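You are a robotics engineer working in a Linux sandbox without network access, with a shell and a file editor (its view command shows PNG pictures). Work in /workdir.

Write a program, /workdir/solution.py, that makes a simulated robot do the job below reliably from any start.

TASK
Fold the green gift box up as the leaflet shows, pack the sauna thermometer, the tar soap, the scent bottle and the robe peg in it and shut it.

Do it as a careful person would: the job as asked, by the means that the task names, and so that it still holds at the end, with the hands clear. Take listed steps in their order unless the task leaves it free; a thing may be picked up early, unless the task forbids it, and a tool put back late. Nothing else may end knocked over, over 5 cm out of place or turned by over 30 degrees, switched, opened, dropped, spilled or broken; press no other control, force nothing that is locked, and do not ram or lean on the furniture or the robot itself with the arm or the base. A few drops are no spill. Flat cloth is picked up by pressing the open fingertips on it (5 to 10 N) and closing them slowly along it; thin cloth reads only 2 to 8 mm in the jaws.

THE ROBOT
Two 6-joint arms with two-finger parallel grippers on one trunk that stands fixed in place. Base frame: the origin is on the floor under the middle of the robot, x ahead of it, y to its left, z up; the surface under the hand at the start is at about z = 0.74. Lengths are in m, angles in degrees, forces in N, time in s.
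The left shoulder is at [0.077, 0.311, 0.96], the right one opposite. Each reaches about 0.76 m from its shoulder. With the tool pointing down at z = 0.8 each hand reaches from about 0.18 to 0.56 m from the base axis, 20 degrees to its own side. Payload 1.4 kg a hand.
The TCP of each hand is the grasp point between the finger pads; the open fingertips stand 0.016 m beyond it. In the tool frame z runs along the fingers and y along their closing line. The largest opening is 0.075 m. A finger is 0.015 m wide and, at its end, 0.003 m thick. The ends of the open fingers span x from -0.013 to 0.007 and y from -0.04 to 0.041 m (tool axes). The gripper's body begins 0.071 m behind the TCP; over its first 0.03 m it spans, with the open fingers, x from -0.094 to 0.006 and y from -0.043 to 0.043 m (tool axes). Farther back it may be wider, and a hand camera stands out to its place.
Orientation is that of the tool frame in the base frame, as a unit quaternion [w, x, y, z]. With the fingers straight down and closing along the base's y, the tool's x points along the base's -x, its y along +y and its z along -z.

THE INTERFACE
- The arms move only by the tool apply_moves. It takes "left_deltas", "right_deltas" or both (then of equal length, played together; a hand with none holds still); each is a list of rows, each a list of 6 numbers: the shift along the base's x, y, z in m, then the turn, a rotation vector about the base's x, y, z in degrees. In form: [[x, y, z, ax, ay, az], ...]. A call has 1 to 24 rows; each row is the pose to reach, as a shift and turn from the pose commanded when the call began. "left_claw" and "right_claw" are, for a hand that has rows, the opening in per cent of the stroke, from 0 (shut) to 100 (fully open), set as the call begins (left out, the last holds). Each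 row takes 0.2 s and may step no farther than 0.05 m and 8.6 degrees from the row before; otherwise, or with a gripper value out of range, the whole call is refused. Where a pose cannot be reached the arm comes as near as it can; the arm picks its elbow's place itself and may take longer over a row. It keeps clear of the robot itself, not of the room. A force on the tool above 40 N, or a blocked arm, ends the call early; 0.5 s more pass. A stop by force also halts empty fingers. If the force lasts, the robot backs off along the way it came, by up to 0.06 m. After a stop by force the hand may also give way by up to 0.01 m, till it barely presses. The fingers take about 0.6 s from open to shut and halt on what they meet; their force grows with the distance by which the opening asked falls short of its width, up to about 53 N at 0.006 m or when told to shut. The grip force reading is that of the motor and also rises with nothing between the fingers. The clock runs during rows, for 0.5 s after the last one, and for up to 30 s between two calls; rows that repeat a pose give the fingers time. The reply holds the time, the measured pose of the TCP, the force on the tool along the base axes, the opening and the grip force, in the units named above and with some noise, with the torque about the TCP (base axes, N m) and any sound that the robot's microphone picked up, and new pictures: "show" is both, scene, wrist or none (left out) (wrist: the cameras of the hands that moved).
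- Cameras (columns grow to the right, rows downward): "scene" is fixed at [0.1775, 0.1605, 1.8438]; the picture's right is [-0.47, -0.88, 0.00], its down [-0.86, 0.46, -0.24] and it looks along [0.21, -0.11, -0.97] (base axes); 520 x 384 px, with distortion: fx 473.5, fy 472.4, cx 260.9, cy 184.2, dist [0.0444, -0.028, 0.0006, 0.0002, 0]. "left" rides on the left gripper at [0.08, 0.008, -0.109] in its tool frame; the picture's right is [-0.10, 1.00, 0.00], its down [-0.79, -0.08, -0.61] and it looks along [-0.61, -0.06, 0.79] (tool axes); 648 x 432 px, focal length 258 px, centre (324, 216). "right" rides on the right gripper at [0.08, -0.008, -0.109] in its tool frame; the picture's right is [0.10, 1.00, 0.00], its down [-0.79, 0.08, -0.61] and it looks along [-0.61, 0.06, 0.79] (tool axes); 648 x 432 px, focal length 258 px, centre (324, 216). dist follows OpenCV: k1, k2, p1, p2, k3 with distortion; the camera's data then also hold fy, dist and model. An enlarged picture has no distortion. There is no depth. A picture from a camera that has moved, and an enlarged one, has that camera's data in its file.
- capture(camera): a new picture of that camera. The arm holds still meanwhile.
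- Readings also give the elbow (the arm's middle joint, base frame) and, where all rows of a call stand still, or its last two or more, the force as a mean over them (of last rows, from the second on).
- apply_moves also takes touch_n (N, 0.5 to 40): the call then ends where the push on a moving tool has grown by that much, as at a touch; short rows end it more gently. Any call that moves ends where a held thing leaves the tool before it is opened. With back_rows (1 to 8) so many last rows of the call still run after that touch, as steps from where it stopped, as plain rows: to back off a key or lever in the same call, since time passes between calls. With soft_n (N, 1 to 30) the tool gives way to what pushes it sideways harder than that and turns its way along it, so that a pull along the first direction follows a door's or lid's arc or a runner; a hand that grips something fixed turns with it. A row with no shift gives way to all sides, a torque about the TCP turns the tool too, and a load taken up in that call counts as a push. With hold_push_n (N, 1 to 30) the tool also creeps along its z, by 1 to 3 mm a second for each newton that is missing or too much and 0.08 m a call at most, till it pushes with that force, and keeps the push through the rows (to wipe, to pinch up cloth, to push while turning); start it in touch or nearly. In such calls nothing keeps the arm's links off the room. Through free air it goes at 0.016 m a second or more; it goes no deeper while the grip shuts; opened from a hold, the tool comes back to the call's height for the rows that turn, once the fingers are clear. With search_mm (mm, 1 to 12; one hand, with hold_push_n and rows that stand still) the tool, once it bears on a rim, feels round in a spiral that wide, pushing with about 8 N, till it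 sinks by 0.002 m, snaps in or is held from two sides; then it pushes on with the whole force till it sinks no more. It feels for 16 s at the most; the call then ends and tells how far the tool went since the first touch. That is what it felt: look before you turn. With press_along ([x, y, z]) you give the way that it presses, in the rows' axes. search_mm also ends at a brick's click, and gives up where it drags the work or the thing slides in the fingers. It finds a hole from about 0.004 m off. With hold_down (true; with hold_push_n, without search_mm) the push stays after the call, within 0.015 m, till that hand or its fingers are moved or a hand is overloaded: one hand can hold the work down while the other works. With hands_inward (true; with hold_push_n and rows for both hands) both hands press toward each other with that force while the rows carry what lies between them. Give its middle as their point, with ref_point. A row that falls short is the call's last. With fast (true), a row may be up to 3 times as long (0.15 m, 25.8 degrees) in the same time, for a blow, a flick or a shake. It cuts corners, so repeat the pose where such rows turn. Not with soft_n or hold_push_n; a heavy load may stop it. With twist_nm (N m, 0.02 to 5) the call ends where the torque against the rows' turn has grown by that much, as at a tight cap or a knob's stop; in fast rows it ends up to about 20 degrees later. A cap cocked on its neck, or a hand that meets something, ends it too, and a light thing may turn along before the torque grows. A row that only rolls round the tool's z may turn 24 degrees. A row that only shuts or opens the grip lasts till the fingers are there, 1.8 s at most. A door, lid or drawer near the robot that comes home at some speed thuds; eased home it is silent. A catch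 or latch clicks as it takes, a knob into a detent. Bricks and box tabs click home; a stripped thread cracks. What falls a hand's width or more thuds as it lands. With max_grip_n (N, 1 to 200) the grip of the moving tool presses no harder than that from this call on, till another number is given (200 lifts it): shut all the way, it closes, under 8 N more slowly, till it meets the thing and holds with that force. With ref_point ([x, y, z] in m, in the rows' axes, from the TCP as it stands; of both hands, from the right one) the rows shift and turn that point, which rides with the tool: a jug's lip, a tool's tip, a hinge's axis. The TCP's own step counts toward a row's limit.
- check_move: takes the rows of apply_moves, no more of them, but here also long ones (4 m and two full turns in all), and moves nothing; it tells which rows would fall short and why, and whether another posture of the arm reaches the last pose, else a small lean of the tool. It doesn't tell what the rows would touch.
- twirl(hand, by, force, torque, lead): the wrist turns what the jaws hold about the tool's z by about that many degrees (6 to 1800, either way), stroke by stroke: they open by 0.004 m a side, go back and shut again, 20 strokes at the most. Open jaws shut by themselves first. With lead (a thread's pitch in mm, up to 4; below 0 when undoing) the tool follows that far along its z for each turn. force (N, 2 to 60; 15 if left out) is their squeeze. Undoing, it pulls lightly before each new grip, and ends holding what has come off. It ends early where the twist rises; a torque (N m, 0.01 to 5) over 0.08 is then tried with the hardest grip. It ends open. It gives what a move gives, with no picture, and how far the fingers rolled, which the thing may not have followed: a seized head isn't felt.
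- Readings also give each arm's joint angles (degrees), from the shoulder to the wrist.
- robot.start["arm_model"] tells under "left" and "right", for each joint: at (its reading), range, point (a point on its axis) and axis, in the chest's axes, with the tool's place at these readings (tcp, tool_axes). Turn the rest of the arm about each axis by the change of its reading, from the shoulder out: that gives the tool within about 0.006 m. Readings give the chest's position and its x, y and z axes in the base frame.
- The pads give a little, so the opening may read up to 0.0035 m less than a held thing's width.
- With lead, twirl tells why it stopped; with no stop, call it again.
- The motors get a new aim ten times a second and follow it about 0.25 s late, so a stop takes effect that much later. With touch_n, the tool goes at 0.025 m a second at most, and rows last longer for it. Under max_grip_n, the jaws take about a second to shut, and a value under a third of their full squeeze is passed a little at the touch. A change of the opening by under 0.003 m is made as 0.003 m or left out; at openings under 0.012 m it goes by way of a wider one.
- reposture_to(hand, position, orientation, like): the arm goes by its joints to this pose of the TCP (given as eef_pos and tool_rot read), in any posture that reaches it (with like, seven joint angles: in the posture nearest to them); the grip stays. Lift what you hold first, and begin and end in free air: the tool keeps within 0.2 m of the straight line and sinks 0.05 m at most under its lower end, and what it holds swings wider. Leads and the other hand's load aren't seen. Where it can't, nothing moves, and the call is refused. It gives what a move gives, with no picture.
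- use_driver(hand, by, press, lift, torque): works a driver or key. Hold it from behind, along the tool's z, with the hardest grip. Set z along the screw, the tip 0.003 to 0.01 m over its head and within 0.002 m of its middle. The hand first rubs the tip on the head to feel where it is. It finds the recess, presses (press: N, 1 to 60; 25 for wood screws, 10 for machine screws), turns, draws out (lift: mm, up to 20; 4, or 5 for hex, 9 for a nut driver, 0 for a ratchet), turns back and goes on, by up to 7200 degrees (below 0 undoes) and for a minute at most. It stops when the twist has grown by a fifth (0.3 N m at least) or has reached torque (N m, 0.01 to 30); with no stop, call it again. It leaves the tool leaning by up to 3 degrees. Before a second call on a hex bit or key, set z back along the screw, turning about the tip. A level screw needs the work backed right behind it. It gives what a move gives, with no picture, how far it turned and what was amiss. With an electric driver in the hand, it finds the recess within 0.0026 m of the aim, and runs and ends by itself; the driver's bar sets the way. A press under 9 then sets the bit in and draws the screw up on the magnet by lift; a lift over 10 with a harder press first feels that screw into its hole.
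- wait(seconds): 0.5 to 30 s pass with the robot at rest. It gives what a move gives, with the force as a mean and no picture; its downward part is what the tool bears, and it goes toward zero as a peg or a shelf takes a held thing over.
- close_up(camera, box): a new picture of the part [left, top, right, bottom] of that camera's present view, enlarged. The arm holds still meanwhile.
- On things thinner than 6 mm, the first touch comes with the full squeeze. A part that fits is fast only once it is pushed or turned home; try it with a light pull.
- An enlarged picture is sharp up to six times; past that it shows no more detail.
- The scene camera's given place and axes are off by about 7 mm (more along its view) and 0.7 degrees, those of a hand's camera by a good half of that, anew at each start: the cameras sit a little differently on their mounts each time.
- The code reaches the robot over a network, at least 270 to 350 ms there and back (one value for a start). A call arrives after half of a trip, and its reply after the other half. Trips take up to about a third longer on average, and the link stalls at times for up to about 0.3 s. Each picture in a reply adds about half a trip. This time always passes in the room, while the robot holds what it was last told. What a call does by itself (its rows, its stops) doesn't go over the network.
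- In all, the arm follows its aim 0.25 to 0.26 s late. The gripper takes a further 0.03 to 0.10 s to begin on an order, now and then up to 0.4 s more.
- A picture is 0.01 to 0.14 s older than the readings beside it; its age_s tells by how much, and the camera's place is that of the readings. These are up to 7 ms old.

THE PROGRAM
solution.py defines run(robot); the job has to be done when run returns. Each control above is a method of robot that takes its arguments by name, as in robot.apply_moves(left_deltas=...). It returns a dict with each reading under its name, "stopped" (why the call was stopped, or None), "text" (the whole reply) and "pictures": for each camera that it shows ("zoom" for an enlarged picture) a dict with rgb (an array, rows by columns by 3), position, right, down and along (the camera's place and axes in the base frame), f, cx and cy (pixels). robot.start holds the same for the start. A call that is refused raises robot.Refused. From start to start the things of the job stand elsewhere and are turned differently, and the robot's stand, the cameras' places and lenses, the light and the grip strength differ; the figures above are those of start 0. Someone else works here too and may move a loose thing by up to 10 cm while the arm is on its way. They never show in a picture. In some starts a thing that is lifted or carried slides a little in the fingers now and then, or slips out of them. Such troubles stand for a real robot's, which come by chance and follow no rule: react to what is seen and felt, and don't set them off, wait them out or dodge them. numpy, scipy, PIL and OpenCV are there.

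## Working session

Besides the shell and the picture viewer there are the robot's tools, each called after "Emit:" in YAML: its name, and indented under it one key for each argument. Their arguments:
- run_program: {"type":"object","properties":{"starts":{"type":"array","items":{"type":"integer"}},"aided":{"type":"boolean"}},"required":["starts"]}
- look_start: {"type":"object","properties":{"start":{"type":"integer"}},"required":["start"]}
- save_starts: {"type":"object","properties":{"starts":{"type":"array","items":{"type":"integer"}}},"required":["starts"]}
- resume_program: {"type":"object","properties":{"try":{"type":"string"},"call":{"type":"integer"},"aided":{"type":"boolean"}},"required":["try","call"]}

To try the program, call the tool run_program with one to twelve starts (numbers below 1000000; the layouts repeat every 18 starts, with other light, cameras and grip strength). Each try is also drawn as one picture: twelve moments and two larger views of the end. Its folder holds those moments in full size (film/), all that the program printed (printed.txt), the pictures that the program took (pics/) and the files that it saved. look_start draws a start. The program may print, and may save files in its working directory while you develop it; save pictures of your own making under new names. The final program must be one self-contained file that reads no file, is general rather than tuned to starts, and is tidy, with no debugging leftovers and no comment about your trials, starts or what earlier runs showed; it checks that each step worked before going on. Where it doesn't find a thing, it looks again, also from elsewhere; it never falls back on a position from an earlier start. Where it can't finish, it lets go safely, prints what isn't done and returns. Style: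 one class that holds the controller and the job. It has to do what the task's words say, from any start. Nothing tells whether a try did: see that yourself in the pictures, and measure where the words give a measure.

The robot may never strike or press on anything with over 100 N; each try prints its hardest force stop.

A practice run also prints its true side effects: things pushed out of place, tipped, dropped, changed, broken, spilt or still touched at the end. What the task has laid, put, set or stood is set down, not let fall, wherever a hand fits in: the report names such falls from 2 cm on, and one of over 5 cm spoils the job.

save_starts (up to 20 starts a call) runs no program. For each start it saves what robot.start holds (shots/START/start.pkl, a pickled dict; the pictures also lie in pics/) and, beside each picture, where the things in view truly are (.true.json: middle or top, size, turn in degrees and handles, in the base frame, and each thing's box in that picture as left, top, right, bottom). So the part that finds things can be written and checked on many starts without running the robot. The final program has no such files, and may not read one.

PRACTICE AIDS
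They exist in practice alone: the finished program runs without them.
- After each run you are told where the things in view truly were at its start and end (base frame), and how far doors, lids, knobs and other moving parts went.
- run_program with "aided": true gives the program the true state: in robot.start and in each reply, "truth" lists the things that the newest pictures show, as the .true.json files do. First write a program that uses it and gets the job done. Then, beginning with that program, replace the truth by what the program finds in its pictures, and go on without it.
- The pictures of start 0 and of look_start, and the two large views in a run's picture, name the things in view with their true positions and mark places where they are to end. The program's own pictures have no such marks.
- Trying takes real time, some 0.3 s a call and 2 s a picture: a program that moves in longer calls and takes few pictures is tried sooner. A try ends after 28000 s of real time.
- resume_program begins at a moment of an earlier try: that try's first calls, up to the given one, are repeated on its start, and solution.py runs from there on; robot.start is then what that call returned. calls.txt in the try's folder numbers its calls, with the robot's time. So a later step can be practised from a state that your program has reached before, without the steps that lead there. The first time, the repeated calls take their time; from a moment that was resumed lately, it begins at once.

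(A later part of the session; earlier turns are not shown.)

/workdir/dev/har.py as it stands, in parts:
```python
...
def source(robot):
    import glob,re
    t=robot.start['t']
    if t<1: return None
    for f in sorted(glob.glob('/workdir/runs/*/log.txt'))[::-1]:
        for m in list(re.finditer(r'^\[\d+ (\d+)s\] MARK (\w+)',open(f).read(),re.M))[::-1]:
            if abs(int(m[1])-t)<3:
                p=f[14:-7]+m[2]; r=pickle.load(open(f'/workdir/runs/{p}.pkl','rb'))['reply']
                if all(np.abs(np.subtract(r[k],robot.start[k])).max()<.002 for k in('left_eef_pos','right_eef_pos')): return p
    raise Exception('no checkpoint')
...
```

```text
truly, at the end (base frame, m): green gift box middle [0.359, 0.005, 0.741], turned -179.0 degrees; sauna thermometer middle [0.404, 0.007, 0.755], turned 91.0 degrees; green gift box inside top [0.359, 0.004, 0.743], turned -179.0 degrees; tar soap middle [0.345, -0.022, 0.755], turned -90.0 degrees; scent bottle middle [0.295, 0.003, 0.755], turned -89.0 degrees; robe peg middle [0.483, -0.216, 0.755], turned 133.0 degrees; green gift box lid flap middle [0.362, -0.288, 0.758], turned to 56.9 degrees (shut 90.0, open 0.0); green gift box right lid wing middle [0.265, -0.205, 0.76], turned to 94.4 degrees (shut 90.0, open 0.0); green gift box lid middle [0.361, -0.201, 0.742], turned to -0.0 degrees (shut 90.0, open 0.0); green gift box left lid wing middle [0.456, -0.203, 0.76], turned to 95.8 degrees (shut 90.0, open 0.0); green gift box wall top middle [0.358, 0.084, 0.79], turned to 85.9 degrees (shut 90.0, open 0.0); green gift box back wall middle [0.36, -0.1, 0.742], turned to 0.0 degrees (shut 90.0, open 0.0); green gift box front wall middle [0.358, 0.087, 0.766], turned to 89.4 degrees (shut 90.0, open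 0.0); green gift box right back ear middle [0.286, -0.074, 0.765], turned to 90.2 degrees (shut 90.0, open 0.0); green gift box inner wall middle [0.358, 0.08, 0.766], turned to 93.2 degrees (shut 90.0, open 0.0); green gift box left back ear middle [0.434, -0.072, 0.765], turned to 90.8 degrees (shut 90.0, open 0.0)
truly, parts that move: green gift box lid turns from 90 (shut) to 0 (open) degrees: 0 at the start, -0.2 to 1.2 on the way, -0 at the end; green gift box lid flap turns from 90 (shut) to 0 (open) degrees: 0 at the start, 0 to 101.4 on the way, 56.9 at the end; green gift box right lid wing turns from 90 (shut) to 0 (open) degrees: 0 at the start, 0 to 163.9 on the way, 94.4 at the end; green gift box right side turns from 90 (shut) to 0 (open) degrees: 0 at the start, 0 to 159.8 on the way, 91.5 at the end; green gift box back wall turns from 90 (shut) to 0 (open) degrees: -0 at the start, -1.5 to 0.2 on the way, 0 at the end; green gift box right front ear turns from 90 (shut) to 0 (open) degrees: -0 at the start, -75 to 162.3 on the way, 89.6 at the end; green gift box right back ear turns from 90 (shut) to 0 (open) degrees: 0 at the start, -74.9 to 160 on the way, 90.2 at the end; green gift box left lid wing turns from 90 (shut) to 0 (open) degrees: 0 at the start, 0 to 165.1 on the way, 95.8 at the end

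start 340: the program ran to its end; ended at 1460 s after 628 calls; force stops 2, the hardest at 40 N; side effects: none; picture: runs/132_start340/film.png
truly, at the start (base frame, m): green gift box middle [0.424, -0.039, 0.741], turned 161.0 degrees; sauna thermometer middle [0.564, 0.272, 0.752], turned 8.0 degrees; green gift box inside top [0.424, -0.041, 0.743], turned 161.0 degrees; tar soap middle [0.442, 0.314, 0.752], turned -45.0 degrees; scent bottle middle [0.527, -0.314, 0.752], turned -89.0 degrees; robe peg middle [0.3, -0.457, 0.755], turned -117.0 degrees; green gift box lid middle [0.359, -0.234, 0.741], turned to 0.0 degrees (shut 90.0, open 0.0); green gift box right lid wing middle [0.248, -0.201, 0.741], turned to 0.0 degrees (shut 90.0, open 0.0); green gift box lid flap middle [0.328, -0.326, 0.741], turned to 0.0 degrees (shut 90.0, open 0.0); green gift box back wall middle [0.39, -0.139, 0.741], turned to -0.0 degrees (shut 90.0, open 0.0); green gift box right back ear middle [0.272, -0.099, 0.741], turned to 0.0 degrees (shut 90.0, open 0.0); green gift box left lid wing middle [0.467, -0.274, 0.741], turned to 0.0 degrees (shut 90.0, open 0.0); green gift box right front ear middle [0.339, 0.103, 0.741], turned to -0.0 degrees (shut 90.0, open 0.0); green gift box right side middle [0.305, 0.001, 0.741], turned to 0.0 degrees (shut 90.0, open 0.0); green gift box left back ear middle [0.51, -0.178, 0.741], turned to 0.0 degrees (shut 90.0, open 0.0); green gift box front wall middle [0.458, 0.061, 0.741], turned to -0.0 degrees (shut 90.0, open 0.0)
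truly, at the end (base frame, m): green gift box middle [0.365, 0.002, 0.741], turned -179.0 degrees; sauna thermometer middle [0.414, -0.004, 0.755], turned -90.0 degrees; green gift box inside top [0.366, 0.001, 0.743], turned -179.0 degrees; tar soap middle [0.354, -0.028, 0.755], turned -90.0 degrees; scent bottle middle [0.302, -0.004, 0.755], turned 91.0 degrees; robe peg middle [0.348, 0.032, 0.761], turned 175.0 degrees; green gift box wall top middle [0.365, 0.081, 0.79], turned to 86.3 degrees (shut 90.0, open 0.0); green gift box inner wall middle [0.365, 0.077, 0.766], turned to 92.8 degrees (shut 90.0, open 0.0); green gift box front wall middle [0.365, 0.084, 0.766], turned to 89.4 degrees (shut 90.0, open 0.0); green gift box lid flap middle [0.368, -0.29, 0.758], turned to 59.1 degrees (shut 90.0, open 0.0); green gift box right side middle [0.264, 0.001, 0.766], turned to 90.5 degrees (shut 90.0, open 0.0); green gift box lid middle [0.368, -0.204, 0.742], turned to -0.0 degrees (shut 90.0, open 0.0); green gift box left side middle [0.467, 0.003, 0.766], turned to 89.9 degrees (shut 90.0, open 0.0); green gift box left lid wing middle [0.463, -0.206, 0.76], turned to 95.9 degrees (shut 90.0, open 0.0); green gift box right lid wing middle [0.273, -0.208, 0.76], turned to 96.0 degrees (shut 90.0, open 0.0); green gift box right back ear middle [0.292, -0.076, 0.765], turned to 90.8 degrees (shut 90.0, open 0.0)
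truly, parts that move: green gift box lid turns from 90 (shut) to 0 (open) degrees: 0 at the start, -0.2 to 1.2 on the way, -0 at the end; green gift box right lid wing turns from 90 (shut) to 0 (open) degrees: 0 at the start, 0 to 166.4 on the way, 96 at the end; green gift box lid flap turns from 90 (shut) to 0 (open) degrees: 0 at the start, 0 to 104.5 on the way, 59.1 at the end; green gift box back wall turns from 90 (shut) to 0 (open) degrees: -0 at the start, -1.5 to 0.4 on the way, 0 at the end; green gift box right back ear turns from 90 (shut) to 0 (open) degrees: 0 at the start, -76.8 to 161.3 on the way, 90.8 at the end; green gift box left lid wing turns from 90 (shut) to 0 (open) degrees: 0 at the start, 0 to 165.8 on the way, 95.9 at the end; green gift box right front ear turns from 90 (shut) to 0 (open) degrees: -0 at the start, -76.8 to 161.2 on the way, 89.6 at the end; green gift box right side turns from 90 (shut) to 0 (open) degrees: 0 at the start, 0 to 160.3 on the way, 90.5 at the end

start 341: the program ran to its end; ended at 2002 s after 822 calls; force stops 0; side effects: none; picture: runs/132_start341/film.png
truly, at the start (base frame, m): green gift box middle [0.257, 0.26, 0.741], turned -121.0 degrees; green gift box inside top [0.258, 0.259, 0.743], turned -121.0 degrees; tar soap middle [0.196, 0.553, 0.752], turned -101.0 degrees; scent bottle middle [0.358, -0.057, 0.752], turned 43.0 degrees; robe peg middle [0.501, -0.034, 0.755], turned 138.0 degrees; green gift box right back ear middle [0.283, 0.099, 0.741], turned to 0.0 degrees (shut 90.0, open 0.0); green gift box right lid wing middle [0.378, 0.054, 0.741], turned to 0.0 degrees (shut 90.0, open 0.0); green gift box left side middle [0.321, 0.368, 0.741], turned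 to 0.0 degrees (shut 90.0, open 0.0); green gift box right side middle [0.193, 0.152, 0.741], turned to 0.0 degrees (shut 90.0, open 0.0); green gift box back wall middle [0.348, 0.206, 0.741], turned to -0.0 degrees (shut 90.0, open 0.0); green gift box left back ear middle [0.412, 0.314, 0.741], turned to 0.0 degrees (shut 90.0, open 0.0); green gift box front wall middle [0.166, 0.314, 0.741], turned to -0.0 degrees (shut 90.0, open 0.0); green gift box left front ear middle [0.229, 0.423, 0.741], turned to -0.0 degrees (shut 90.0, open 0.0); green gift box wall top middle [0.143, 0.328, 0.741], turned to -0.0 degrees (shut 90.0, open 0.0); green gift box lid middle [0.434, 0.155, 0.741], turned to 0.0 degrees (shut 90.0, open 0.0); green gift box inner wall middle [0.119, 0.342, 0.741], turned to -0.0 degrees (shut 90.0, open 0.0)
truly, at the end (base frame, m): green gift box middle [0.342, 0.0, 0.741], turned 179.0 degrees; sauna thermometer middle [0.014, 0.685, 0.752], turned 5.0 degrees; green gift box inside top [0.342, -0.002, 0.743], turned 179.0 degrees; tar soap middle [0.331, -0.026, 0.755], turned 89.0 degrees; scent bottle middle [0.28, 0.001, 0.755], turned -91.0 degrees; robe peg middle [0.326, 0.036, 0.758], turned 68.0 degrees; green gift box wall top middle [0.343, 0.078, 0.79], turned to 85.6 degrees (shut 90.0, open 0.0); green gift box inner wall middle [0.343, 0.075, 0.766], turned to 93.6 degrees (shut 90.0, open 0.0); green gift box front wall middle [0.343, 0.082, 0.766], turned to 89.4 degrees (shut 90.0, open 0.0); green gift box lid flap middle [0.339, -0.293, 0.758], turned to 58.3 degrees (shut 90.0, open 0.0); green gift box right side middle [0.241, 0.001, 0.766], turned to 91.4 degrees (shut 90.0, open 0.0); green gift box lid middle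 [0.34, -0.206, 0.742], turned to -0.0 degrees (shut 90.0, open 0.0); green gift box left side middle [0.443, -0.001, 0.766], turned to 91.5 degrees (shut 90.0, open 0.0); green gift box right lid wing middle [0.246, -0.208, 0.76], turned to 100.7 degrees (shut 90.0, open 0.0); green gift box left lid wing middle [0.434, -0.21, 0.76], turned to 99.2 degrees (shut 90.0, open 0.0); green gift box right back ear middle [0.268, -0.077, 0.765], turned to 90.4 degrees (shut 90.0, open 0.0)
truly, parts that move: green gift box right back ear turns from 90 (shut) to 0 (open) degrees: 0 at the start, -78.3 to 160.6 on the way, 90.4 at the end; green gift box right lid wing turns from 90 (shut) to 0 (open) degrees: 0 at the start, 0 to 172 on the way, 100.7 at the end; green gift box left side turns from 90 (shut) to 0 (open) degrees: 0 at the start, 0 to 160 on the way, 91.5 at the end; green gift box right side turns from 90 (shut) to 0 (open) degrees: 0 at the start, 0 to 160.8 on the way, 91.4 at the end; green gift box back wall turns from 90 (shut) to 0 (open) degrees: -0 at the start, -1.5 to 0.3 on the way, 0 at the end; green gift box left back ear turns from 90 (shut) to 0 (open) degrees: 0 at the start, -75.5 to 162.4 on the way, 91.6 at the end; green gift box front wall turns from 90 (shut) to 0 (open) degrees: -0 at the start, -1.3 to 90.6 on the way, 89.4 at the end; green gift box left front ear turns from 90 (shut) to 0 (open) degrees: -0 at the start, -75.5 to 163.5 on the way, 89.6 at the end

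start 342: the program ran to its end; ended at 1504 s after 633 calls; force stops 1, the hardest at 40 N; side effects: none; picture: runs/132_start342/film.png
truly, at the start (base frame, m): green gift box middle [0.347, 0.009, 0.741], turned -166.0 degrees; sauna thermometer middle [0.52, 0.206, 0.752], turned 115.0 degrees; green gift box inside top [0.348, 0.008, 0.743], turned -166.0 degrees; tar soap middle [0.466, 0.365, 0.752], turned -55.0 degrees; scent bottle middle [0.255, -0.38, 0.752], turned -120.0 degrees; robe peg middle [0.385, -0.379, 0.755], turned 104.0 degrees; green gift box front wall middle [0.322, 0.112, 0.741], turned to -0.0 degrees (shut 90.0, open 0.0); green gift box wall top middle [0.316, 0.139, 0.741], turned to -0.0 degrees (shut 90.0, open 0.0); green gift box lid middle [0.396, -0.191, 0.741], turned to 0.0 degrees (shut 90.0, open 0.0); green gift box inner wall middle [0.309, 0.165, 0.741], turned to -0.0 degrees (shut 90.0, open 0.0); green gift box back wall middle [0.372, -0.094, 0.741], turned to -0.0 degrees (shut 90.0, open 0.0); green gift box right lid wing middle [0.285, -0.222, 0.741], turned to 0.0 degrees (shut 90.0, open 0.0); green gift box right back ear middle [0.25, -0.123, 0.741], turned to 0.0 degrees (shut 90.0, open 0.0); green gift box left front ear middle [0.444, 0.143, 0.741], turned to -0.0 degrees (shut 90.0, open 0.0); green gift box lid flap middle [0.419, -0.284, 0.741], turned to 0.0 degrees (shut 90.0, open 0.0); green gift box left lid wing middle [0.509, -0.167, 0.741], turned to 0.0 degrees (shut 90.0, open 0.0)
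truly, at the end (base frame, m): green gift box middle [0.35, 0.005, 0.741], turned -179.0 degrees; sauna thermometer middle [0.398, 0.005, 0.755], turned 90.0 degrees; green gift box inside top [0.35, 0.003, 0.743], turned -179.0 degrees; tar soap middle [0.339, -0.022, 0.755], turned -90.0 degrees; scent bottle middle [0.289, 0.003, 0.755], turned -89.0 degrees; robe peg middle [0.334, 0.041, 0.761], turned -162.0 degrees; green gift box wall top middle [0.349, 0.084, 0.79], turned to 86.0 degrees (shut 90.0, open 0.0); green gift box inner wall middle [0.349, 0.08, 0.766], turned to 93.1 degrees (shut 90.0, open 0.0); green gift box front wall middle [0.349, 0.087, 0.766], turned to 89.4 degrees (shut 90.0, open 0.0); green gift box lid flap middle [0.354, -0.288, 0.758], turned to 58.3 degrees (shut 90.0, open 0.0); green gift box right side middle [0.25, 0.004, 0.766], turned to 91.5 degrees (shut 90.0, open 0.0); green gift box left side middle [0.451, 0.006, 0.766], turned to 91.4 degrees (shut 90.0, open 0.0); green gift box lid middle [0.353, -0.201, 0.742], turned to -0.0 degrees (shut 90.0, open 0.0); green gift box left lid wing middle [0.448, -0.203, 0.76], turned to 97.2 degrees (shut 90.0, open 0.0); green gift box right lid wing middle [0.258, -0.206, 0.76], turned to 96.6 degrees (shut 90.0, open 0.0); green gift box right back ear middle [0.278, -0.073, 0.765], turned to 91.6 degrees (shut 90.0, open 0.0)
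truly, parts that move: green gift box front wall turns from 90 (shut) to 0 (open) degrees: -0 at the start, -1.2 to 90.6 on the way, 89.4 at the end; green gift box wall top turns from 90 (shut) to 0 (open) degrees: -0 at the start, -0.3 to 97.9 on the way, 86 at the end; green gift box lid turns from 90 (shut) to 0 (open) degrees: 0 at the start, -0.1 to 1.1 on the way, -0 at the end; green gift box inner wall turns from 90 (shut) to 0 (open) degrees: -0 at the start, -0 to 110.9 on the way, 93.1 at the end; green gift box back wall turns from 90 (shut) to 0 (open) degrees: -0 at the start, -1.5 to 0.3 on the way, 0 at the end; green gift box right lid wing turns from 90 (shut) to 0 (open) degrees: 0 at the start, 0 to 167.3 on the way, 96.6 at the end; green gift box right back ear turns from 90 (shut) to 0 (open) degrees: 0 at the start, -77.3 to 162 on the way, 91.6 at the end; green gift box left front ear turns from 90 (shut) to 0 (open) degrees: -0 at the start, -75.7 to 163.5 on the way, 89.6 at the end

start 343: the program ran to its end; ended at 1435 s after 622 calls; force stops 0; side effects: none; picture: runs/132_start343/film.png
truly, at the start (base frame, m): green gift box middle [0.334, -0.017, 0.741], turned -4.0 degrees; sauna thermometer middle [0.341, 0.368, 0.752], turned 136.0 degrees; green gift box inside top [0.334, -0.016, 0.743], turned -4.0 degrees; tar soap middle [0.502, 0.288, 0.752], turned 4.0 degrees; scent bottle middle [0.358, -0.509, 0.752], turned -128.0 degrees; robe peg middle [0.424, -0.341, 0.755], turned -98.0 degrees; green gift box wall top middle [0.325, -0.15, 0.741], turned to -0.0 degrees (shut 90.0, open 0.0); green gift box front wall middle [0.327, -0.123, 0.741], turned to -0.0 degrees (shut 90.0, open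 0.0); green gift box inner wall middle [0.324, -0.177, 0.741], turned to 0.0 degrees (shut 90.0, open 0.0); green gift box left back ear middle [0.215, 0.095, 0.741], turned to 0.0 degrees (shut 90.0, open 0.0); green gift box left front ear middle [0.202, -0.117, 0.741], turned to -0.0 degrees (shut 90.0, open 0.0); green gift box back wall middle [0.34, 0.088, 0.741], turned to -0.0 degrees (shut 90.0, open 0.0); green gift box left lid wing middle [0.231, 0.199, 0.741], turned to 0.0 degrees (shut 90.0, open 0.0); green gift box left side middle [0.208, -0.01, 0.741], turned to 0.0 degrees (shut 90.0, open 0.0); green gift box lid middle [0.346, 0.189, 0.741], turned to 0.0 degrees (shut 90.0, open 0.0); green gift box right front ear middle [0.452, -0.132, 0.741], turned to -0.0 degrees (shut 90.0, open 0.0)
truly, at the end (base frame, m): green gift box middle [0.348, -0.017, 0.741], turned -2.0 degrees; sauna thermometer middle [0.394, -0.014, 0.755], turned 87.0 degrees; green gift box inside top [0.348, -0.015, 0.743], turned -2.0 degrees; tar soap middle [0.338, 0.011, 0.755], turned -91.0 degrees; scent bottle middle [0.286, -0.015, 0.755], turned 88.0 degrees; robe peg middle [0.332, -0.054, 0.758], turned -74.0 degrees; green gift box wall top middle [0.345, -0.096, 0.79], turned to 85.2 degrees (shut 90.0, open 0.0); green gift box inner wall middle [0.345, -0.092, 0.766], turned to 93.9 degrees (shut 90.0, open 0.0); green gift box front wall middle [0.344, -0.099, 0.766], turned to 89.4 degrees (shut 90.0, open 0.0); green gift box lid flap middle [0.359, 0.275, 0.758], turned to 59.4 degrees (shut 90.0, open 0.0); green gift box lid middle [0.355, 0.189, 0.742], turned to -0.1 degrees (shut 90.0, open 0.0); green gift box right side middle [0.448, -0.021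, 0.766], turned to 91.4 degrees (shut 90.0, open 0.0); green gift box left side middle [0.247, -0.013, 0.766], turned to 91.4 degrees (shut 90.0, open 0.0); green gift box left lid wing middle [0.261, 0.196, 0.76], turned to 97.6 degrees (shut 90.0, open 0.0); green gift box right lid wing middle [0.45, 0.188, 0.76], turned to 96.5 degrees (shut 90.0, open 0.0); green gift box right back ear middle [0.424, 0.058, 0.765], turned to 90.7 degrees (shut 90.0, open 0.0)
truly, parts that move: green gift box wall top turns from 90 (shut) to 0 (open) degrees: -0 at the start, -0.3 to 98.1 on the way, 85.2 at the end; green gift box front wall turns from 90 (shut) to 0 (open) degrees: -0 at the start, -1.2 to 90.6 on the way, 89.4 at the end; green gift box inner wall turns from 90 (shut) to 0 (open) degrees: 0 at the start, 0 to 113.3 on the way, 93.9 at the end; green gift box left back ear turns from 90 (shut) to 0 (open) degrees: 0 at the start, -76.7 to 161.3 on the way, 91 at the end; green gift box left front ear turns from 90 (shut) to 0 (open) degrees: -0 at the start, -76.8 to 162.5 on the way, 89.6 at the end; green gift box back wall turns from 90 (shut) to 0 (open) degrees: -0 at the start, -1.5 to 0.3 on the way, 0 at the end; green gift box left lid wing turns from 90 (shut) to 0 (open) degrees: 0 at the start, 0 to 168.6 on the way, 97.6 at the end; green gift box left side turns from 90 (shut) to 0 (open) degrees: 0 at the start, 0 to 160.4 on the way, 91.4 at the end
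```

```bash
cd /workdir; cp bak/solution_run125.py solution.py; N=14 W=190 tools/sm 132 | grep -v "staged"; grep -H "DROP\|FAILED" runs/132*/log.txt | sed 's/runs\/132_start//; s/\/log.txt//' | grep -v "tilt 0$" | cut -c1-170
```

```text
== 132_start334 s0@62 s1@92 s2@96 s3@128 s4@179 s5@222 s6@263 s7@324 s8@360 s9@479 s10@502 s11@512 s12@564 s13@604 s14@644 s15@702 end@702 
[143 348s] TROUBLE stopped in row 1 (right hand): the force on the tool passed its limit at 40 N (the readings are from after the stop) | fold:1632>nip:1549>send:76>send:634
[374 883s] TROUBLE stopped in row 2 (right hand): the force on the tool passed its limit at 40 N (the readings are from after the stop) | fold:1632>nip:1548>send:76>send:634
[388 911s] TROUBLE stopped in row 2 (right hand): the force on the tool passed its limit at 40 N (the readings are from after the stop) | fold:1632>nip:1548>send:76>send:634
[402 938s] TROUBLE stopped in row 2 (right hand): the force on the tool passed its limit at 40 N (the readings are from after the stop) | fold:1632>nip:1548>send:76>send:634
[416 966s] TROUBLE stopped in row 2 (right hand): the force on the tool passed its limit at 40 N (the readings are from after the stop) | fold:1632>nip:1548>send:76>send:634
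[430 993s] TROUBLE stopped in row 2 (right hand): the force on the tool passed its limit at 40 N (the readings are from after the stop) | fold:1632>nip:1548>send:76>send:634
[444 1021s] TROUBLE stopped in row 2 (right hand): the force on the tool passed its limit at 40 N (the readings are from after the stop) | fold:1632>nip:1548>send:76>send:634
== 132_start335 s0@62 s1@107 s2@111 s3@151 s4@187 s5@230 s6@271 s7@332 s8@368 s9@403 s10@426 s11@436 s12@476 s13@518 s14@558 s15@599 end@599 
== 132_start336 s0@66 s1@81 s2@84 s3@132 s4@167 s5@210 s6@251 s7@316 s8@352 s9@400 s10@423 s11@433 s12@484 s13@525 s14@565 s15@607 end@607 
== 132_start337 s0@69 s1@118 s2@122 s3@154 s4@190 s5@233 s6@274 s7@335 s8@371 s9@430 s10@453 s11@463 s12@503 s13@545 s14@586 s15@645 end@645 
[395 953s] TROUBLE stopped in row 7 (left hand): the force on the tool passed its limit at 40 N (the readings are from after the stop) | fold:1637>sweep:1596>step:1577>send:76>send:634
== 132_start338 s0@64 s1@79 s2@82 s3@114 s4@150 s5@193 s6@234 s7@295 s8@331 s9@394 s10@417 s11@427 s12@479 s13@519 s14@610 s15@651 end@651 
[345 821s] TROUBLE stopped in row 2 (right hand): the force on the tool passed its limit at 40 N (the readings are from after the stop) | fold:1632>nip:1548>send:76>send:634
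[359 849s] TROUBLE stopped in row 1 (right hand): the force on the tool passed its limit at 40 N (the readings are from after the stop) | fold:1632>nip:1548>send:76>send:634
== 132_start339 s0@64 s1@117 s2@120 s3@161 s4@197 s5@240 s6@281 s7@342 s8@378 s9@413 s10@436 s11@446 s12@516 s13@556 s14@597 end@761 
== 132_start340 s0@62 s1@107 s2@110 s3@165 s4@216 s5@260 s6@301 s7@362 s8@398 s9@433 s10@456 s11@466 s12@506 s13@547 s14@587 s15@628 end@628 
[131 327s] TROUBLE stopped in row 1 (left hand): the force on the tool passed its limit at 40 N (the readings are from after the stop) | fold:1632>nip:1549>send:76>send:634
[180 439s] TROUBLE stopped in row 1 (right hand): the force on the tool passed its limit at 40 N (the readings are from after the stop) | fold:1632>nip:1549>send:76>send:634
== 132_start341 s0@64 s1@97 s2@100 s3@166 s4@202 s5@245 s6@286 s7@347 s8@383 s9@443 s10@466 s11@476 s13@683 s14@778 s15@822 end@822 
[569 1399s] TROUBLE a finger has come down on the sauna thermometer | carry:8>carry:1395
[589 1446s] TROUBLE a finger has come down on the sauna thermometer | carry:8>carry:1395
[638 1549s] TROUBLE a hand fell short of its pose | pull:1384>send:76>send:634
[708 1728s] TROUBLE a finger has come down on the scent bottle | carry:8>carry:1395
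== 132_start342 s0@64 s1@124 s2@127 s3@159 s4@210 s5@253 s6@294 s7@355 s8@391 s9@426 s10@449 s11@459 s12@501 s13@541 s14@593 s15@633 end@633 
[174 433s] TROUBLE stopped in row 1 (right hand): the force on the tool passed its limit at 40 N (the readings are from after the stop) | fold:1632>nip:1549>send:76>send:634
== 132_start343 s0@88 s1@133 s2@137 s3@170 s4@205 s5@248 s6@289 s7@350 s8@386 s9@421 s10@444 s11@454 s12@495 s13@536 s14@578 s15@622 end@622 
336:[535 1292s] DROP scent bottle right row 9 of 28 from [-0.099  0.278  0.071] to [-0.117  0.298  0.016] tilt 90
338:[529 1223s] DROP scent bottle right row 9 of 29 from [-0.109  0.274  0.073] to [-0.12   0.297  0.014] tilt 177
339:[754 1836s] FAILED the robe peg is nowhere to be seen
340:[597 1394s] DROP robe peg right row 10 of 31 from [-0.042  0.34   0.088] to [-0.083  0.355  0.018] tilt 102
341:[507 1236s] DROP sauna thermometer left row 7 of 49 from [ 0.234 -0.618  0.078] to [ 0.223 -0.616  0.023] tilt 30
341:[602 1473s] FAILED the sauna thermometer is not in the box
342:[603 1439s] DROP robe peg right row 3 of 28 from [-0.047  0.387  0.082] to [-0.052  0.35   0.018] tilt 102
```

```bash
cd /workdir; ls; ls src dev bak; wc -l src/*.py solution.py; cmp solution.py bak/solution_run125.py && echo same
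```

```text
bak
dev
pics
runs
shots
solution.py
src
start0
tools
view
bak:
solution_drop_harness.py
solution_run125.py
src_1712
src_1940
src_1945
src_2010
src_2220
src_2330

dev:
__pycache__
boxmodel.py
cal1.py
cal2.py
cal3.py
cal4.py
cal_0.pkl
coll.npy
core.py
ctl.py
drop_harness.py
dry.py
ed.py
ex.py
fitcoll.py
fold1.py
full.py
fuzz.py
gaps.py
har.py
keys.py
lies.py
meas.py
mk.py
nipx.py
plan.py
plat.pkl
search.py
shape.py
show.py
smk.py
sol.py
sol_old.py
tdata.pkl
tdata.py
tev.py
tips.py
tshow.py
tsw.py
x1.py
x_cal.py

src:
10_head.py
20_arms.py
30_see.py
35_things.py
40_handle.py
50_fold.py
60_lid.py
70_job.py
90_run.py
   386 src/10_head.py
   342 src/20_arms.py
   359 src/30_see.py
   103 src/35_things.py
   322 src/40_handle.py
   328 src/50_fold.py
    95 src/60_lid.py
    89 src/70_job.py
     4 src/90_run.py
  1962 solution.py
  3990 total
same
```

```bash
cd /workdir; cat src/50_fold.py
```

```text
    # ------------------------------------------------------------------ folding the outer panels

    def crease(self, name, along=0, finger=1, lean=0):
        """A crease on the table as a hand works at it: x points out over the flat panel and z up.

        finger is 1 if the finger on the tool's +y is the outer one; lean is about the closing line.
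        """
        panel = PANELS[name]
        out = np.cross(Z, panel.axis)
        frame = pose(np.stack([out, np.cross(Z, out), Z], 1), panel.pivot * [1, 1, 0] + np.abs(panel.axis) * along)
        rim = PANELS['inner wall' if name == 'wall top' else name].outline
        return SimpleNamespace(frame=self.box @ frame, finger=finger, lean=lean,
                               length=(rim @ out[:2]).max() - panel.pivot @ out)

    @staticmethod
    def pad(crease, side, out, up, width, roll, force=(0, 0), torque=0):
        """An aim that puts the outer (side 1) or inner (side -1) fingertip at a spot by a crease."""
        turn = rotation(Y * roll) @ rotation(X * crease.lean) @ np.stack([Y * crease.finger, X * crease.finger, -Z], 1)
        spot = [out, 0, up + .007 * abs(sincos(crease.lean)[0])]
        frame = crease.frame @ pose(turn, spot) @ shift(0, -side * crease.finger * width / 2, 0)
        return pushing(frame, crease.frame[:3, ::2] @ force, apply(crease.frame, spot), -crease.frame[:3, 1] * torque)

    def nip(self, name, hand, *where, inset=.018, press=22, roll=-26):
        """Lifts a flat panel's edge: one finger presses inside the crease and the hand rolls over it."""
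        crease = self.crease(name, *where)
        span = inset + crease.length
        opening = min(STROKE, span + .008)

        def aim(width, roll, force=0, torque=0, up=CARD):
            return self.pad(crease, -1, -inset, up, width, roll, (-2 * (torque > 0), -force), torque)

        self.approach({hand: aim(opening, -5)[0]}, {hand: opening})
        self.go(hand, aim(opening, 2.5, up=.008), aim(opening, 2.5), aim(opening, 2.5, press))
        self.go(hand, aim(span + .001, 3, press), jaw=span - .016, grip=7, hold=1)
        self.go(hand, aim(span, 3, press), grip=10.5)
        width = self.arms[hand].width
        self.go(hand, aim(width, 3, press), aim(width, -2, press, .2), aim(width - .001, roll / 2, press - 1, .3),
                aim(width - .003, roll, press - 5, .3), grip=16, step=.03, turn=7, ramp=9)
        self.go(hand, aim(STROKE, -8, 8), aim(STROKE, -5, up=.008), aim(STROKE, -5, up=.07),
                jaw=STROKE, grip=200, step=.02, turn=8)
        self.angles[name] = 12

    def holding(self, recipe):
        return tool(apply(self.box, [*recipe.spot, CARD]), *recipe.hold)

    def hold_down(self, hand, spot, force):
        self.go(hand, lifted(spot, .005), spot, pushing(spot, -Z * force), step=.02)

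    def lift_off(self, hand):
        spot = self.goal(hand)
        self.go(hand, spot, lifted(spot, .08), step=.025, ramp=8)

    def sweep(self, name, end):
        """Sweeps a raised panel over to an angle with the outer finger, while the other hand holds the box."""
        recipe, start = EDGES[name], max(10, self.angles[name])
        hand, crease = recipe.sweep[0], self.crease(name, *recipe.sweep[1:])
        spot, depth = self.holding(recipe), min(.012, crease.length * sincos(start)[0])
        fresh = start < 45
        opening = STROKE if fresh else .03

        def step(aims, jaw=None, force=recipe.force, **options):
            holds = [pushing(spot, -Z * force - .4 * wrench[:3] * [1, 1, 0]) for _, wrench in aims]
            self.move({hand: aims, OTHER[hand]: holds}, jaw and {hand: jaw}, **{'step': .01, 'ramp': 3, **options})

        def edge(angle, force, gap=0, below=depth):
            sin, cos = sincos(angle)
            return self.pad(crease, 1, crease.length * cos + gap, crease.length * sin - below, opening,
                            recipe.rolls[0], force)

        def arc(angle, push, below):
            sin, cos = sincos(angle)
            return edge(angle, (-push * cos - 4 * sin, 4 * cos - push * sin), 0, max(depth, below))

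        def face(angle, force):
            sin, cos = sincos(angle)
            radius = crease.length - .01
            return self.pad(crease, 1, radius * cos + CARD / 2 * sin, radius * sin + CARD / 2 * (1 - cos), .03,
                            np.interp(angle, (90, 150), (0, recipe.rolls[1])), (-force * sin, force * cos))

        self.approach({hand: edge(start, (0, 0), .008)[0], OTHER[hand]: spot}, {hand: opening, OTHER[hand]: 0})
        self.hold_down(OTHER[hand], spot, recipe.force)
        step([edge(start, (0, 0), .008, depth - .002), edge(start, (0, -1), .007)]
             + [edge(start, (-push, -1)) for push in ((3, 6.5) if fresh else (1,))], step=.015)
        stops = (15, 8, 0), (25, 6.5, 0), (35, 4, .004), (50, 2.5, .008), (65, 1, .01), (80, 0, .01)
        rise = [arc(*stop) for stop in stops if stop[0] > start + 3]
        for aims, ramp in ((rise[:2], 1.5), (rise[2:], 3)):
            if aims:
                step(aims, ramp=ramp)
        angle, force = max(80, start), min(5 if fresh else 2.5, recipe.push)
        for _ in range(7):
            ahead = min(end, angle + 38)
            step([face((angle + ahead) / 2, force), face(ahead, force if ahead < end else max(force, recipe.push))],
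                 jaw=.03, force=recipe.force * (.75 if ahead < 125 else .5))
            out, _, up = apply(inverse(crease.frame) @ self.tip(hand), Y * crease.finger * self.arms[hand].width / 2)
            angle = heading([out, up - .007 * abs(sincos(crease.lean)[0])]) % 360
            if ahead == end and angle > end - 12:
                break
            force = np.clip(force + (ahead - angle) * .09, 3, 12)
        self.wait(3)
        self.angles[name] = np.interp(end, *SPRING_BACK)
        self.angles.update({ear: -40 for ear in EARS if PANELS[ear].parent == name})
        back = [face(angle, 0) for angle in np.linspace(end - 15, self.angles[name] - 20, 4)]
        step(back + [pushing(self.raised(hand, shift(*crease.frame[:3, 0] * .006) @ back[-1][0], .08), np.zeros(3))],
             force=.4 * recipe.force, step=.015, ramp=6)
        self.lift_off(OTHER[hand])

    def fold_edge(self, name):
        """Folds an outer panel so far over that it springs back to where it should rest."""
        recipe = EDGES[name]
        low, wish = recipe.rest
        end = np.interp(wish, *SPRING_BACK[::-1])
        self.loose = [name] + [other for other, panel in PANELS.items() if panel.parent == name]

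        def fold():
            nonlocal end
            self.place_box(recipe.station)
            if self.angles[name] < 20:
                self.nip(name, *recipe.nip)
                self.observe()
            elif self.angles[name] > wish - 30:
                end = min(172, end + 4)
            if self.angles[name] > 4:
                self.sweep(name, end)

        self.achieve(f'the {name} is not folded up', fold, lambda: self.angles[name] >= low, tries=8)

    # ------------------------------------------------------------------ the ears and the front wall

    def steadying(self, hand):
        """Where a hand holds the blank down while the other works at the far end of the floor."""
        return self.over_box([0, .185, CARD]) if hand == R else self.over_box([0, -.16, CARD], -90, 20, -90)

    def at_ear(self, name, angle, force=0, gap=.006):
        """An aim for the shut fingertips on the outer face of an ear that is folded by an angle."""
        panel, postures = PANELS[name], np.transpose(EARS[name][1])
        frame = panel_frames({panel.parent: 90, name: angle})[name]
        spot = np.copysign([.1015 + np.interp(angle, (0, 70), (.012, .03)),
                            abs(panel.pivot[1]) + np.interp(angle, (10, 70), (.05, .038))], panel.outline[0])
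        turns = (np.interp(angle, postures[0], values) for values in postures[1:])
        return pushing(self.over_box(apply(frame, [*spot, -gap]), *turns), (self.box @ frame)[:3, 2] * force)

    def fold_ear(self, name):
        """Pushes an ear round with the shut fingertips, while the other hand holds the blank."""
        hand, aim = EARS[name][0], partial(self.at_ear, name)
        start, spot = min(self.angles[name] - 3, -45) if self.angles[name] < 40 else 0, self.steadying(OTHER[hand])
        self.approach({hand: aim(start, 0, .022)[0], OTHER[hand]: spot}, {hand: 0, OTHER[hand]: STROKE})
        self.hold_down(OTHER[hand], spot, 15)
        self.go(hand, aim(start, 0, .022), *map(aim, np.linspace(start, 0, 4)))
        self.go(hand, *(aim(angle, .7) for angle in (*range(15, 166, 15), 170)), step=.012)
        self.wait(2)
        self.go(hand, aim(140), lifted(aim(130)[0], .04))
        self.lift_off(OTHER[hand])
        self.angles[name] = 92

    def nudge(self, name):
        """Pushes a side upright, where the friction in its crease holds it."""
        sign, inward = np.sign(PANELS[name].pivot[0]), 1 if self.angles[name] < 90 else -1

        def aim(gap, force=0):
            out = .048 * sincos(90 + 3 * inward)[1] + (.006 + gap) * inward
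            spot = [sign * (.1015 + out), .05 if inward > 0 else .02, .038]
            return pushing(self.over_box(spot, 70, 10 - 10 * sign, 70), self.box[:3, 0] * -sign * inward * force)

        self.approach({R: aim(.025)[0], L: self.steadying(L)}, {R: 0, L: STROKE})
        self.hold_down(L, self.steadying(L), 15)
        self.go(R, aim(.025), aim(.012), aim(0, 1.5), step=.01, hold=1)
        self.go(R, aim(.02), lifted(aim(.02)[0], .04))
        self.lift_off(L)
        self.angles[name] = 90

    def fold_ears(self, end):
        """Folds in the two ears of the far or the near side, and sets that side upright."""
        def fold(name):
            self.place_box(end + ' ears')
            self.fold_ear(name)

        self.loose = [*SIDES_UP, *EARS]
        for name in (end + ' front ear', end + ' back ear'):
            self.achieve(f'the {name} is not folded in', partial(fold, name), lambda: self.angles[name] > 78)
        self.achieve(None, partial(self.nudge, end + ' side'), lambda: 86 < self.angles[end + ' side'] < 92.6, tries=3)

    def at_front(self, side, out, up, width, roll, force=(0, 0)):
        """An aim for the left hand's outer or inner fingertip by the front crease; lengths are in mm."""
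        return self.pad(self.crease('front wall'), side, out / 1000, up / 1000, width / 1000, roll, force)

    def go_front(self, *aims, jaw=None, **options):
        """Moves the left hand at the front wall, where it does no harm if the card slips in the fingers."""
        step, hold = partial(self.go, L, *aims, jaw=jaw and jaw / 1000), (self.goal(R), self.arms[R].wrench)
        options = {'step': .012, 'ramp': 3, **options}
        try:
            step(**options)
        except RuntimeError as trouble:
            if 'left the tool' not in str(trouble):
                raise
            self.anchor(L)
            self.anchor(R)
            self.go(R, hold)
            step(**options)

    def front_spot(self, name, y):
        """How far a spot on the front panels is from the front crease, in mm, and its angle from the table."""
        _, y, z = apply(panel_frames(self.angles)[name], [0, y, 0]) - PANELS['front wall'].pivot * [1, 1, 0]
        return 1000 * np.hypot(y, z), heading([-y, z])

    def hook_front(self, radius, start, end):
        """Gets the outer finger under a spot of the front panels and lifts it round the front crease."""
        def aim(angle, push, lift, gap=0):
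            sin, cos = sincos(angle)
            below = np.clip(radius * sin - 2.5, 0, 10)
            roll = np.interp(angle, (20, 90), (36, 28))
            return self.at_front(1, radius * cos - below * .65 * cos + 2 * sin + gap, radius * sin - below, 75, roll,
                                 (-push * cos - lift * sin, lift * cos - push * sin))

        lift, low = 230 / radius, -1 if start < 10 else 0
        self.approach({L: aim(start, 0, 0, 16)[0], R: self.floor_hold()}, {L: STROKE, R: 0})
        self.hold_down(R, self.floor_hold(), 20)
        self.go_front(aim(start, 0, 0, 16), aim(start, 0, low, 12), aim(start, 3, low), aim(start, 4, 1))
        self.go_front(*(aim(angle, np.interp(angle, (10, 50), (3.5, 0)), lift)
                        for angle in np.linspace(start, end, 8)[1:]))
        return aim

    def floor_hold(self):
        return self.over_box([0, .045, CARD], 0, 28, 90)

    def over_front(self, angle, width, roll=0, force=6, radius=33):
        """An aim for the inner fingertip on the inner wall, when that is rolled over by an angle."""
        (sin, cos), (top_sin, top_cos) = sincos(angle), sincos(min(90, .72 * angle))
        out, up = 1.5 * cos - 6.7 * top_sin - radius * sin, 49.6 + 6.7 * top_cos + radius * cos + 1.5 * sin
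        return self.at_front(-1, out, up, width, roll, (-force * cos, -force * sin))

    def lift_front(self):
        """Gives the flat front wall its first fold."""
        self.nip('wall top', L, .022, inset=.016, press=24, roll=-30)
        self.observe()
        radius, start = self.front_spot('inner wall', -.183)
        aim = self.hook_front(radius, max(3.5, start), 70)
        self.go_front(aim(55, 0, 1), aim(40, 0, 0), aim(25, 0, 0, 12), lifted(aim(25, 0, 0, 18)[0], .07), step=.02)
        self.lift_off(R)
        self.angles.update(zip(FRONT, (27, 10, 2)))

    def raise_front(self):
        """Raises the front wall by the inner wall's end and gets the fingers either side of its top."""
        def arc(angle, push, gap=0):
            sin, cos = sincos(angle)
            return self.at_front(-1, radius * cos + 3.5 + gap, radius * sin - min(17, angle / 3), 0, 20,
                                 (-push, push * cos / 3))

        radius, start = self.front_spot('inner wall', -.183)
        self.approach({L: arc(start, 0, 15)[0], R: self.floor_hold()}, {L: 0, R: 0})
        self.hold_down(R, self.floor_hold(), 20)
        self.go_front(arc(start, 0, 15), arc(start, 1),
                      *(arc(angle, 3) for angle in np.linspace(start, 80 + start - self.angles['front wall'], 7)[1:]))
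        self.go_front(self.over_front(max(25, self.curl() + 10), 0, 15, 4, 28))
        self.go_front(self.over_front(60, 46, 15, 5, 30), jaw=46, step=.02)
        for angle, roll in ((75, 22), (90, 16)):
            self.go_front(self.over_front(angle, 46, roll), jaw=46, grip=20)

    def raise_curled_front(self):
        """Raises a front wall whose top is already curled, and reaches over the inner wall's end."""
        self.hook_front(*self.front_spot('wall top', -.131), 90)
        steep = np.interp(self.curl(), (30, 90), (74, 32))
        for up, width, roll in ((41, 75, steep), (41, 64, steep), (41, 54, steep), (41, 44, steep), (36, 44, 24)):
            self.go_front(self.at_front(1, 2, up, width, roll, (-3, 0)), jaw=width, grip=20)

    def curl(self):
        return self.angles['wall top'] + self.angles['inner wall']

    def astride(self, roll, press=0, up=22):
        return self.at_front(0, -3.5, up, 0, roll, (0, -press))

    def roll_front(self):
        """Rolls the inner wall down over the ears and draws it down till its tabs click into their slots."""
        step, astride, clicks, curl = self.go_front, self.astride, self.clicks, self.curl()
        self.angles.update(zip(FRONT, (50, 45, 30)))
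        for angle, width, roll in ((105, 43, 10), (120, 41, 4), (135, 35, 0), (150, 27, 0)):
            step(self.over_front(angle, width, roll, np.clip((angle - curl) / 13, 0, 6)), jaw=width)
            if self.tip(L)[2, 3] > self.goal(L)[2, 3] + .014:
                raise RuntimeError('the inner wall is caught')
        step(self.over_front(165, 18, 0, 4), jaw=18, hold=1)
        step(self.at_front(-1, -16, 17, 18, 0), jaw=0, grip=200, hold=8)
        if self.arms[L].width < .007:
            raise RuntimeError('the rolled wall is not in the fingers')
        for _ in range(5):
            locked = self.clicks > clicks + 1
            step(astride(12), jaw=0, hold=2)
            step(astride(0, 6), hold=1)
            step(astride(-12, 12), hold=2)
            step(astride(-8, 4), astride(0), astride(6), jaw=16, hold=1)
            if locked:
                break
        step(astride(0), jaw=24, hold=1)
        step(astride(0, 0, 65))
        self.lift_off(R)
        if self.clicks > clicks:
            self.angles.update(dict.fromkeys(FRONT, 90))

    def press_front(self):
        """Presses the rolled wall home and its top level, with the fingertips across it."""
        top = self.over_box([0, -.078, .051], -90)
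        self.approach({L: top}, {L: 0})
        self.go(L, lifted(top, .005), pushing(top, -5 * Z), pushing(top, -21 * Z), ramp=3, hold=3)
        self.go(L, top, lifted(top, .03))

    def fold_front(self):
        """Raises the front wall and rolls its inner wall over the ears till it is locked."""
        def stands():
            return self.angles['front wall'] > 63

        def act():
            self.loose = FRONT
            self.place_box('near ears')
            if stands():
                self.press_front()
                self.loose = ['front wall']
                self.angles.update(dict.fromkeys(FRONT, 90))
            elif self.front_spot('inner wall', -.183)[1] < 20:
                self.lift_front()
            elif self.curl() < 28:
                self.raise_front()
                self.roll_front()
            else:
                self.raise_curled_front()
                self.roll_front()

        self.loose = FRONT
        self.achieve('the front wall is not locked', act, lambda: stands() and self.loose != FRONT, tries=12)
        self.angles['front wall'] = 90
```

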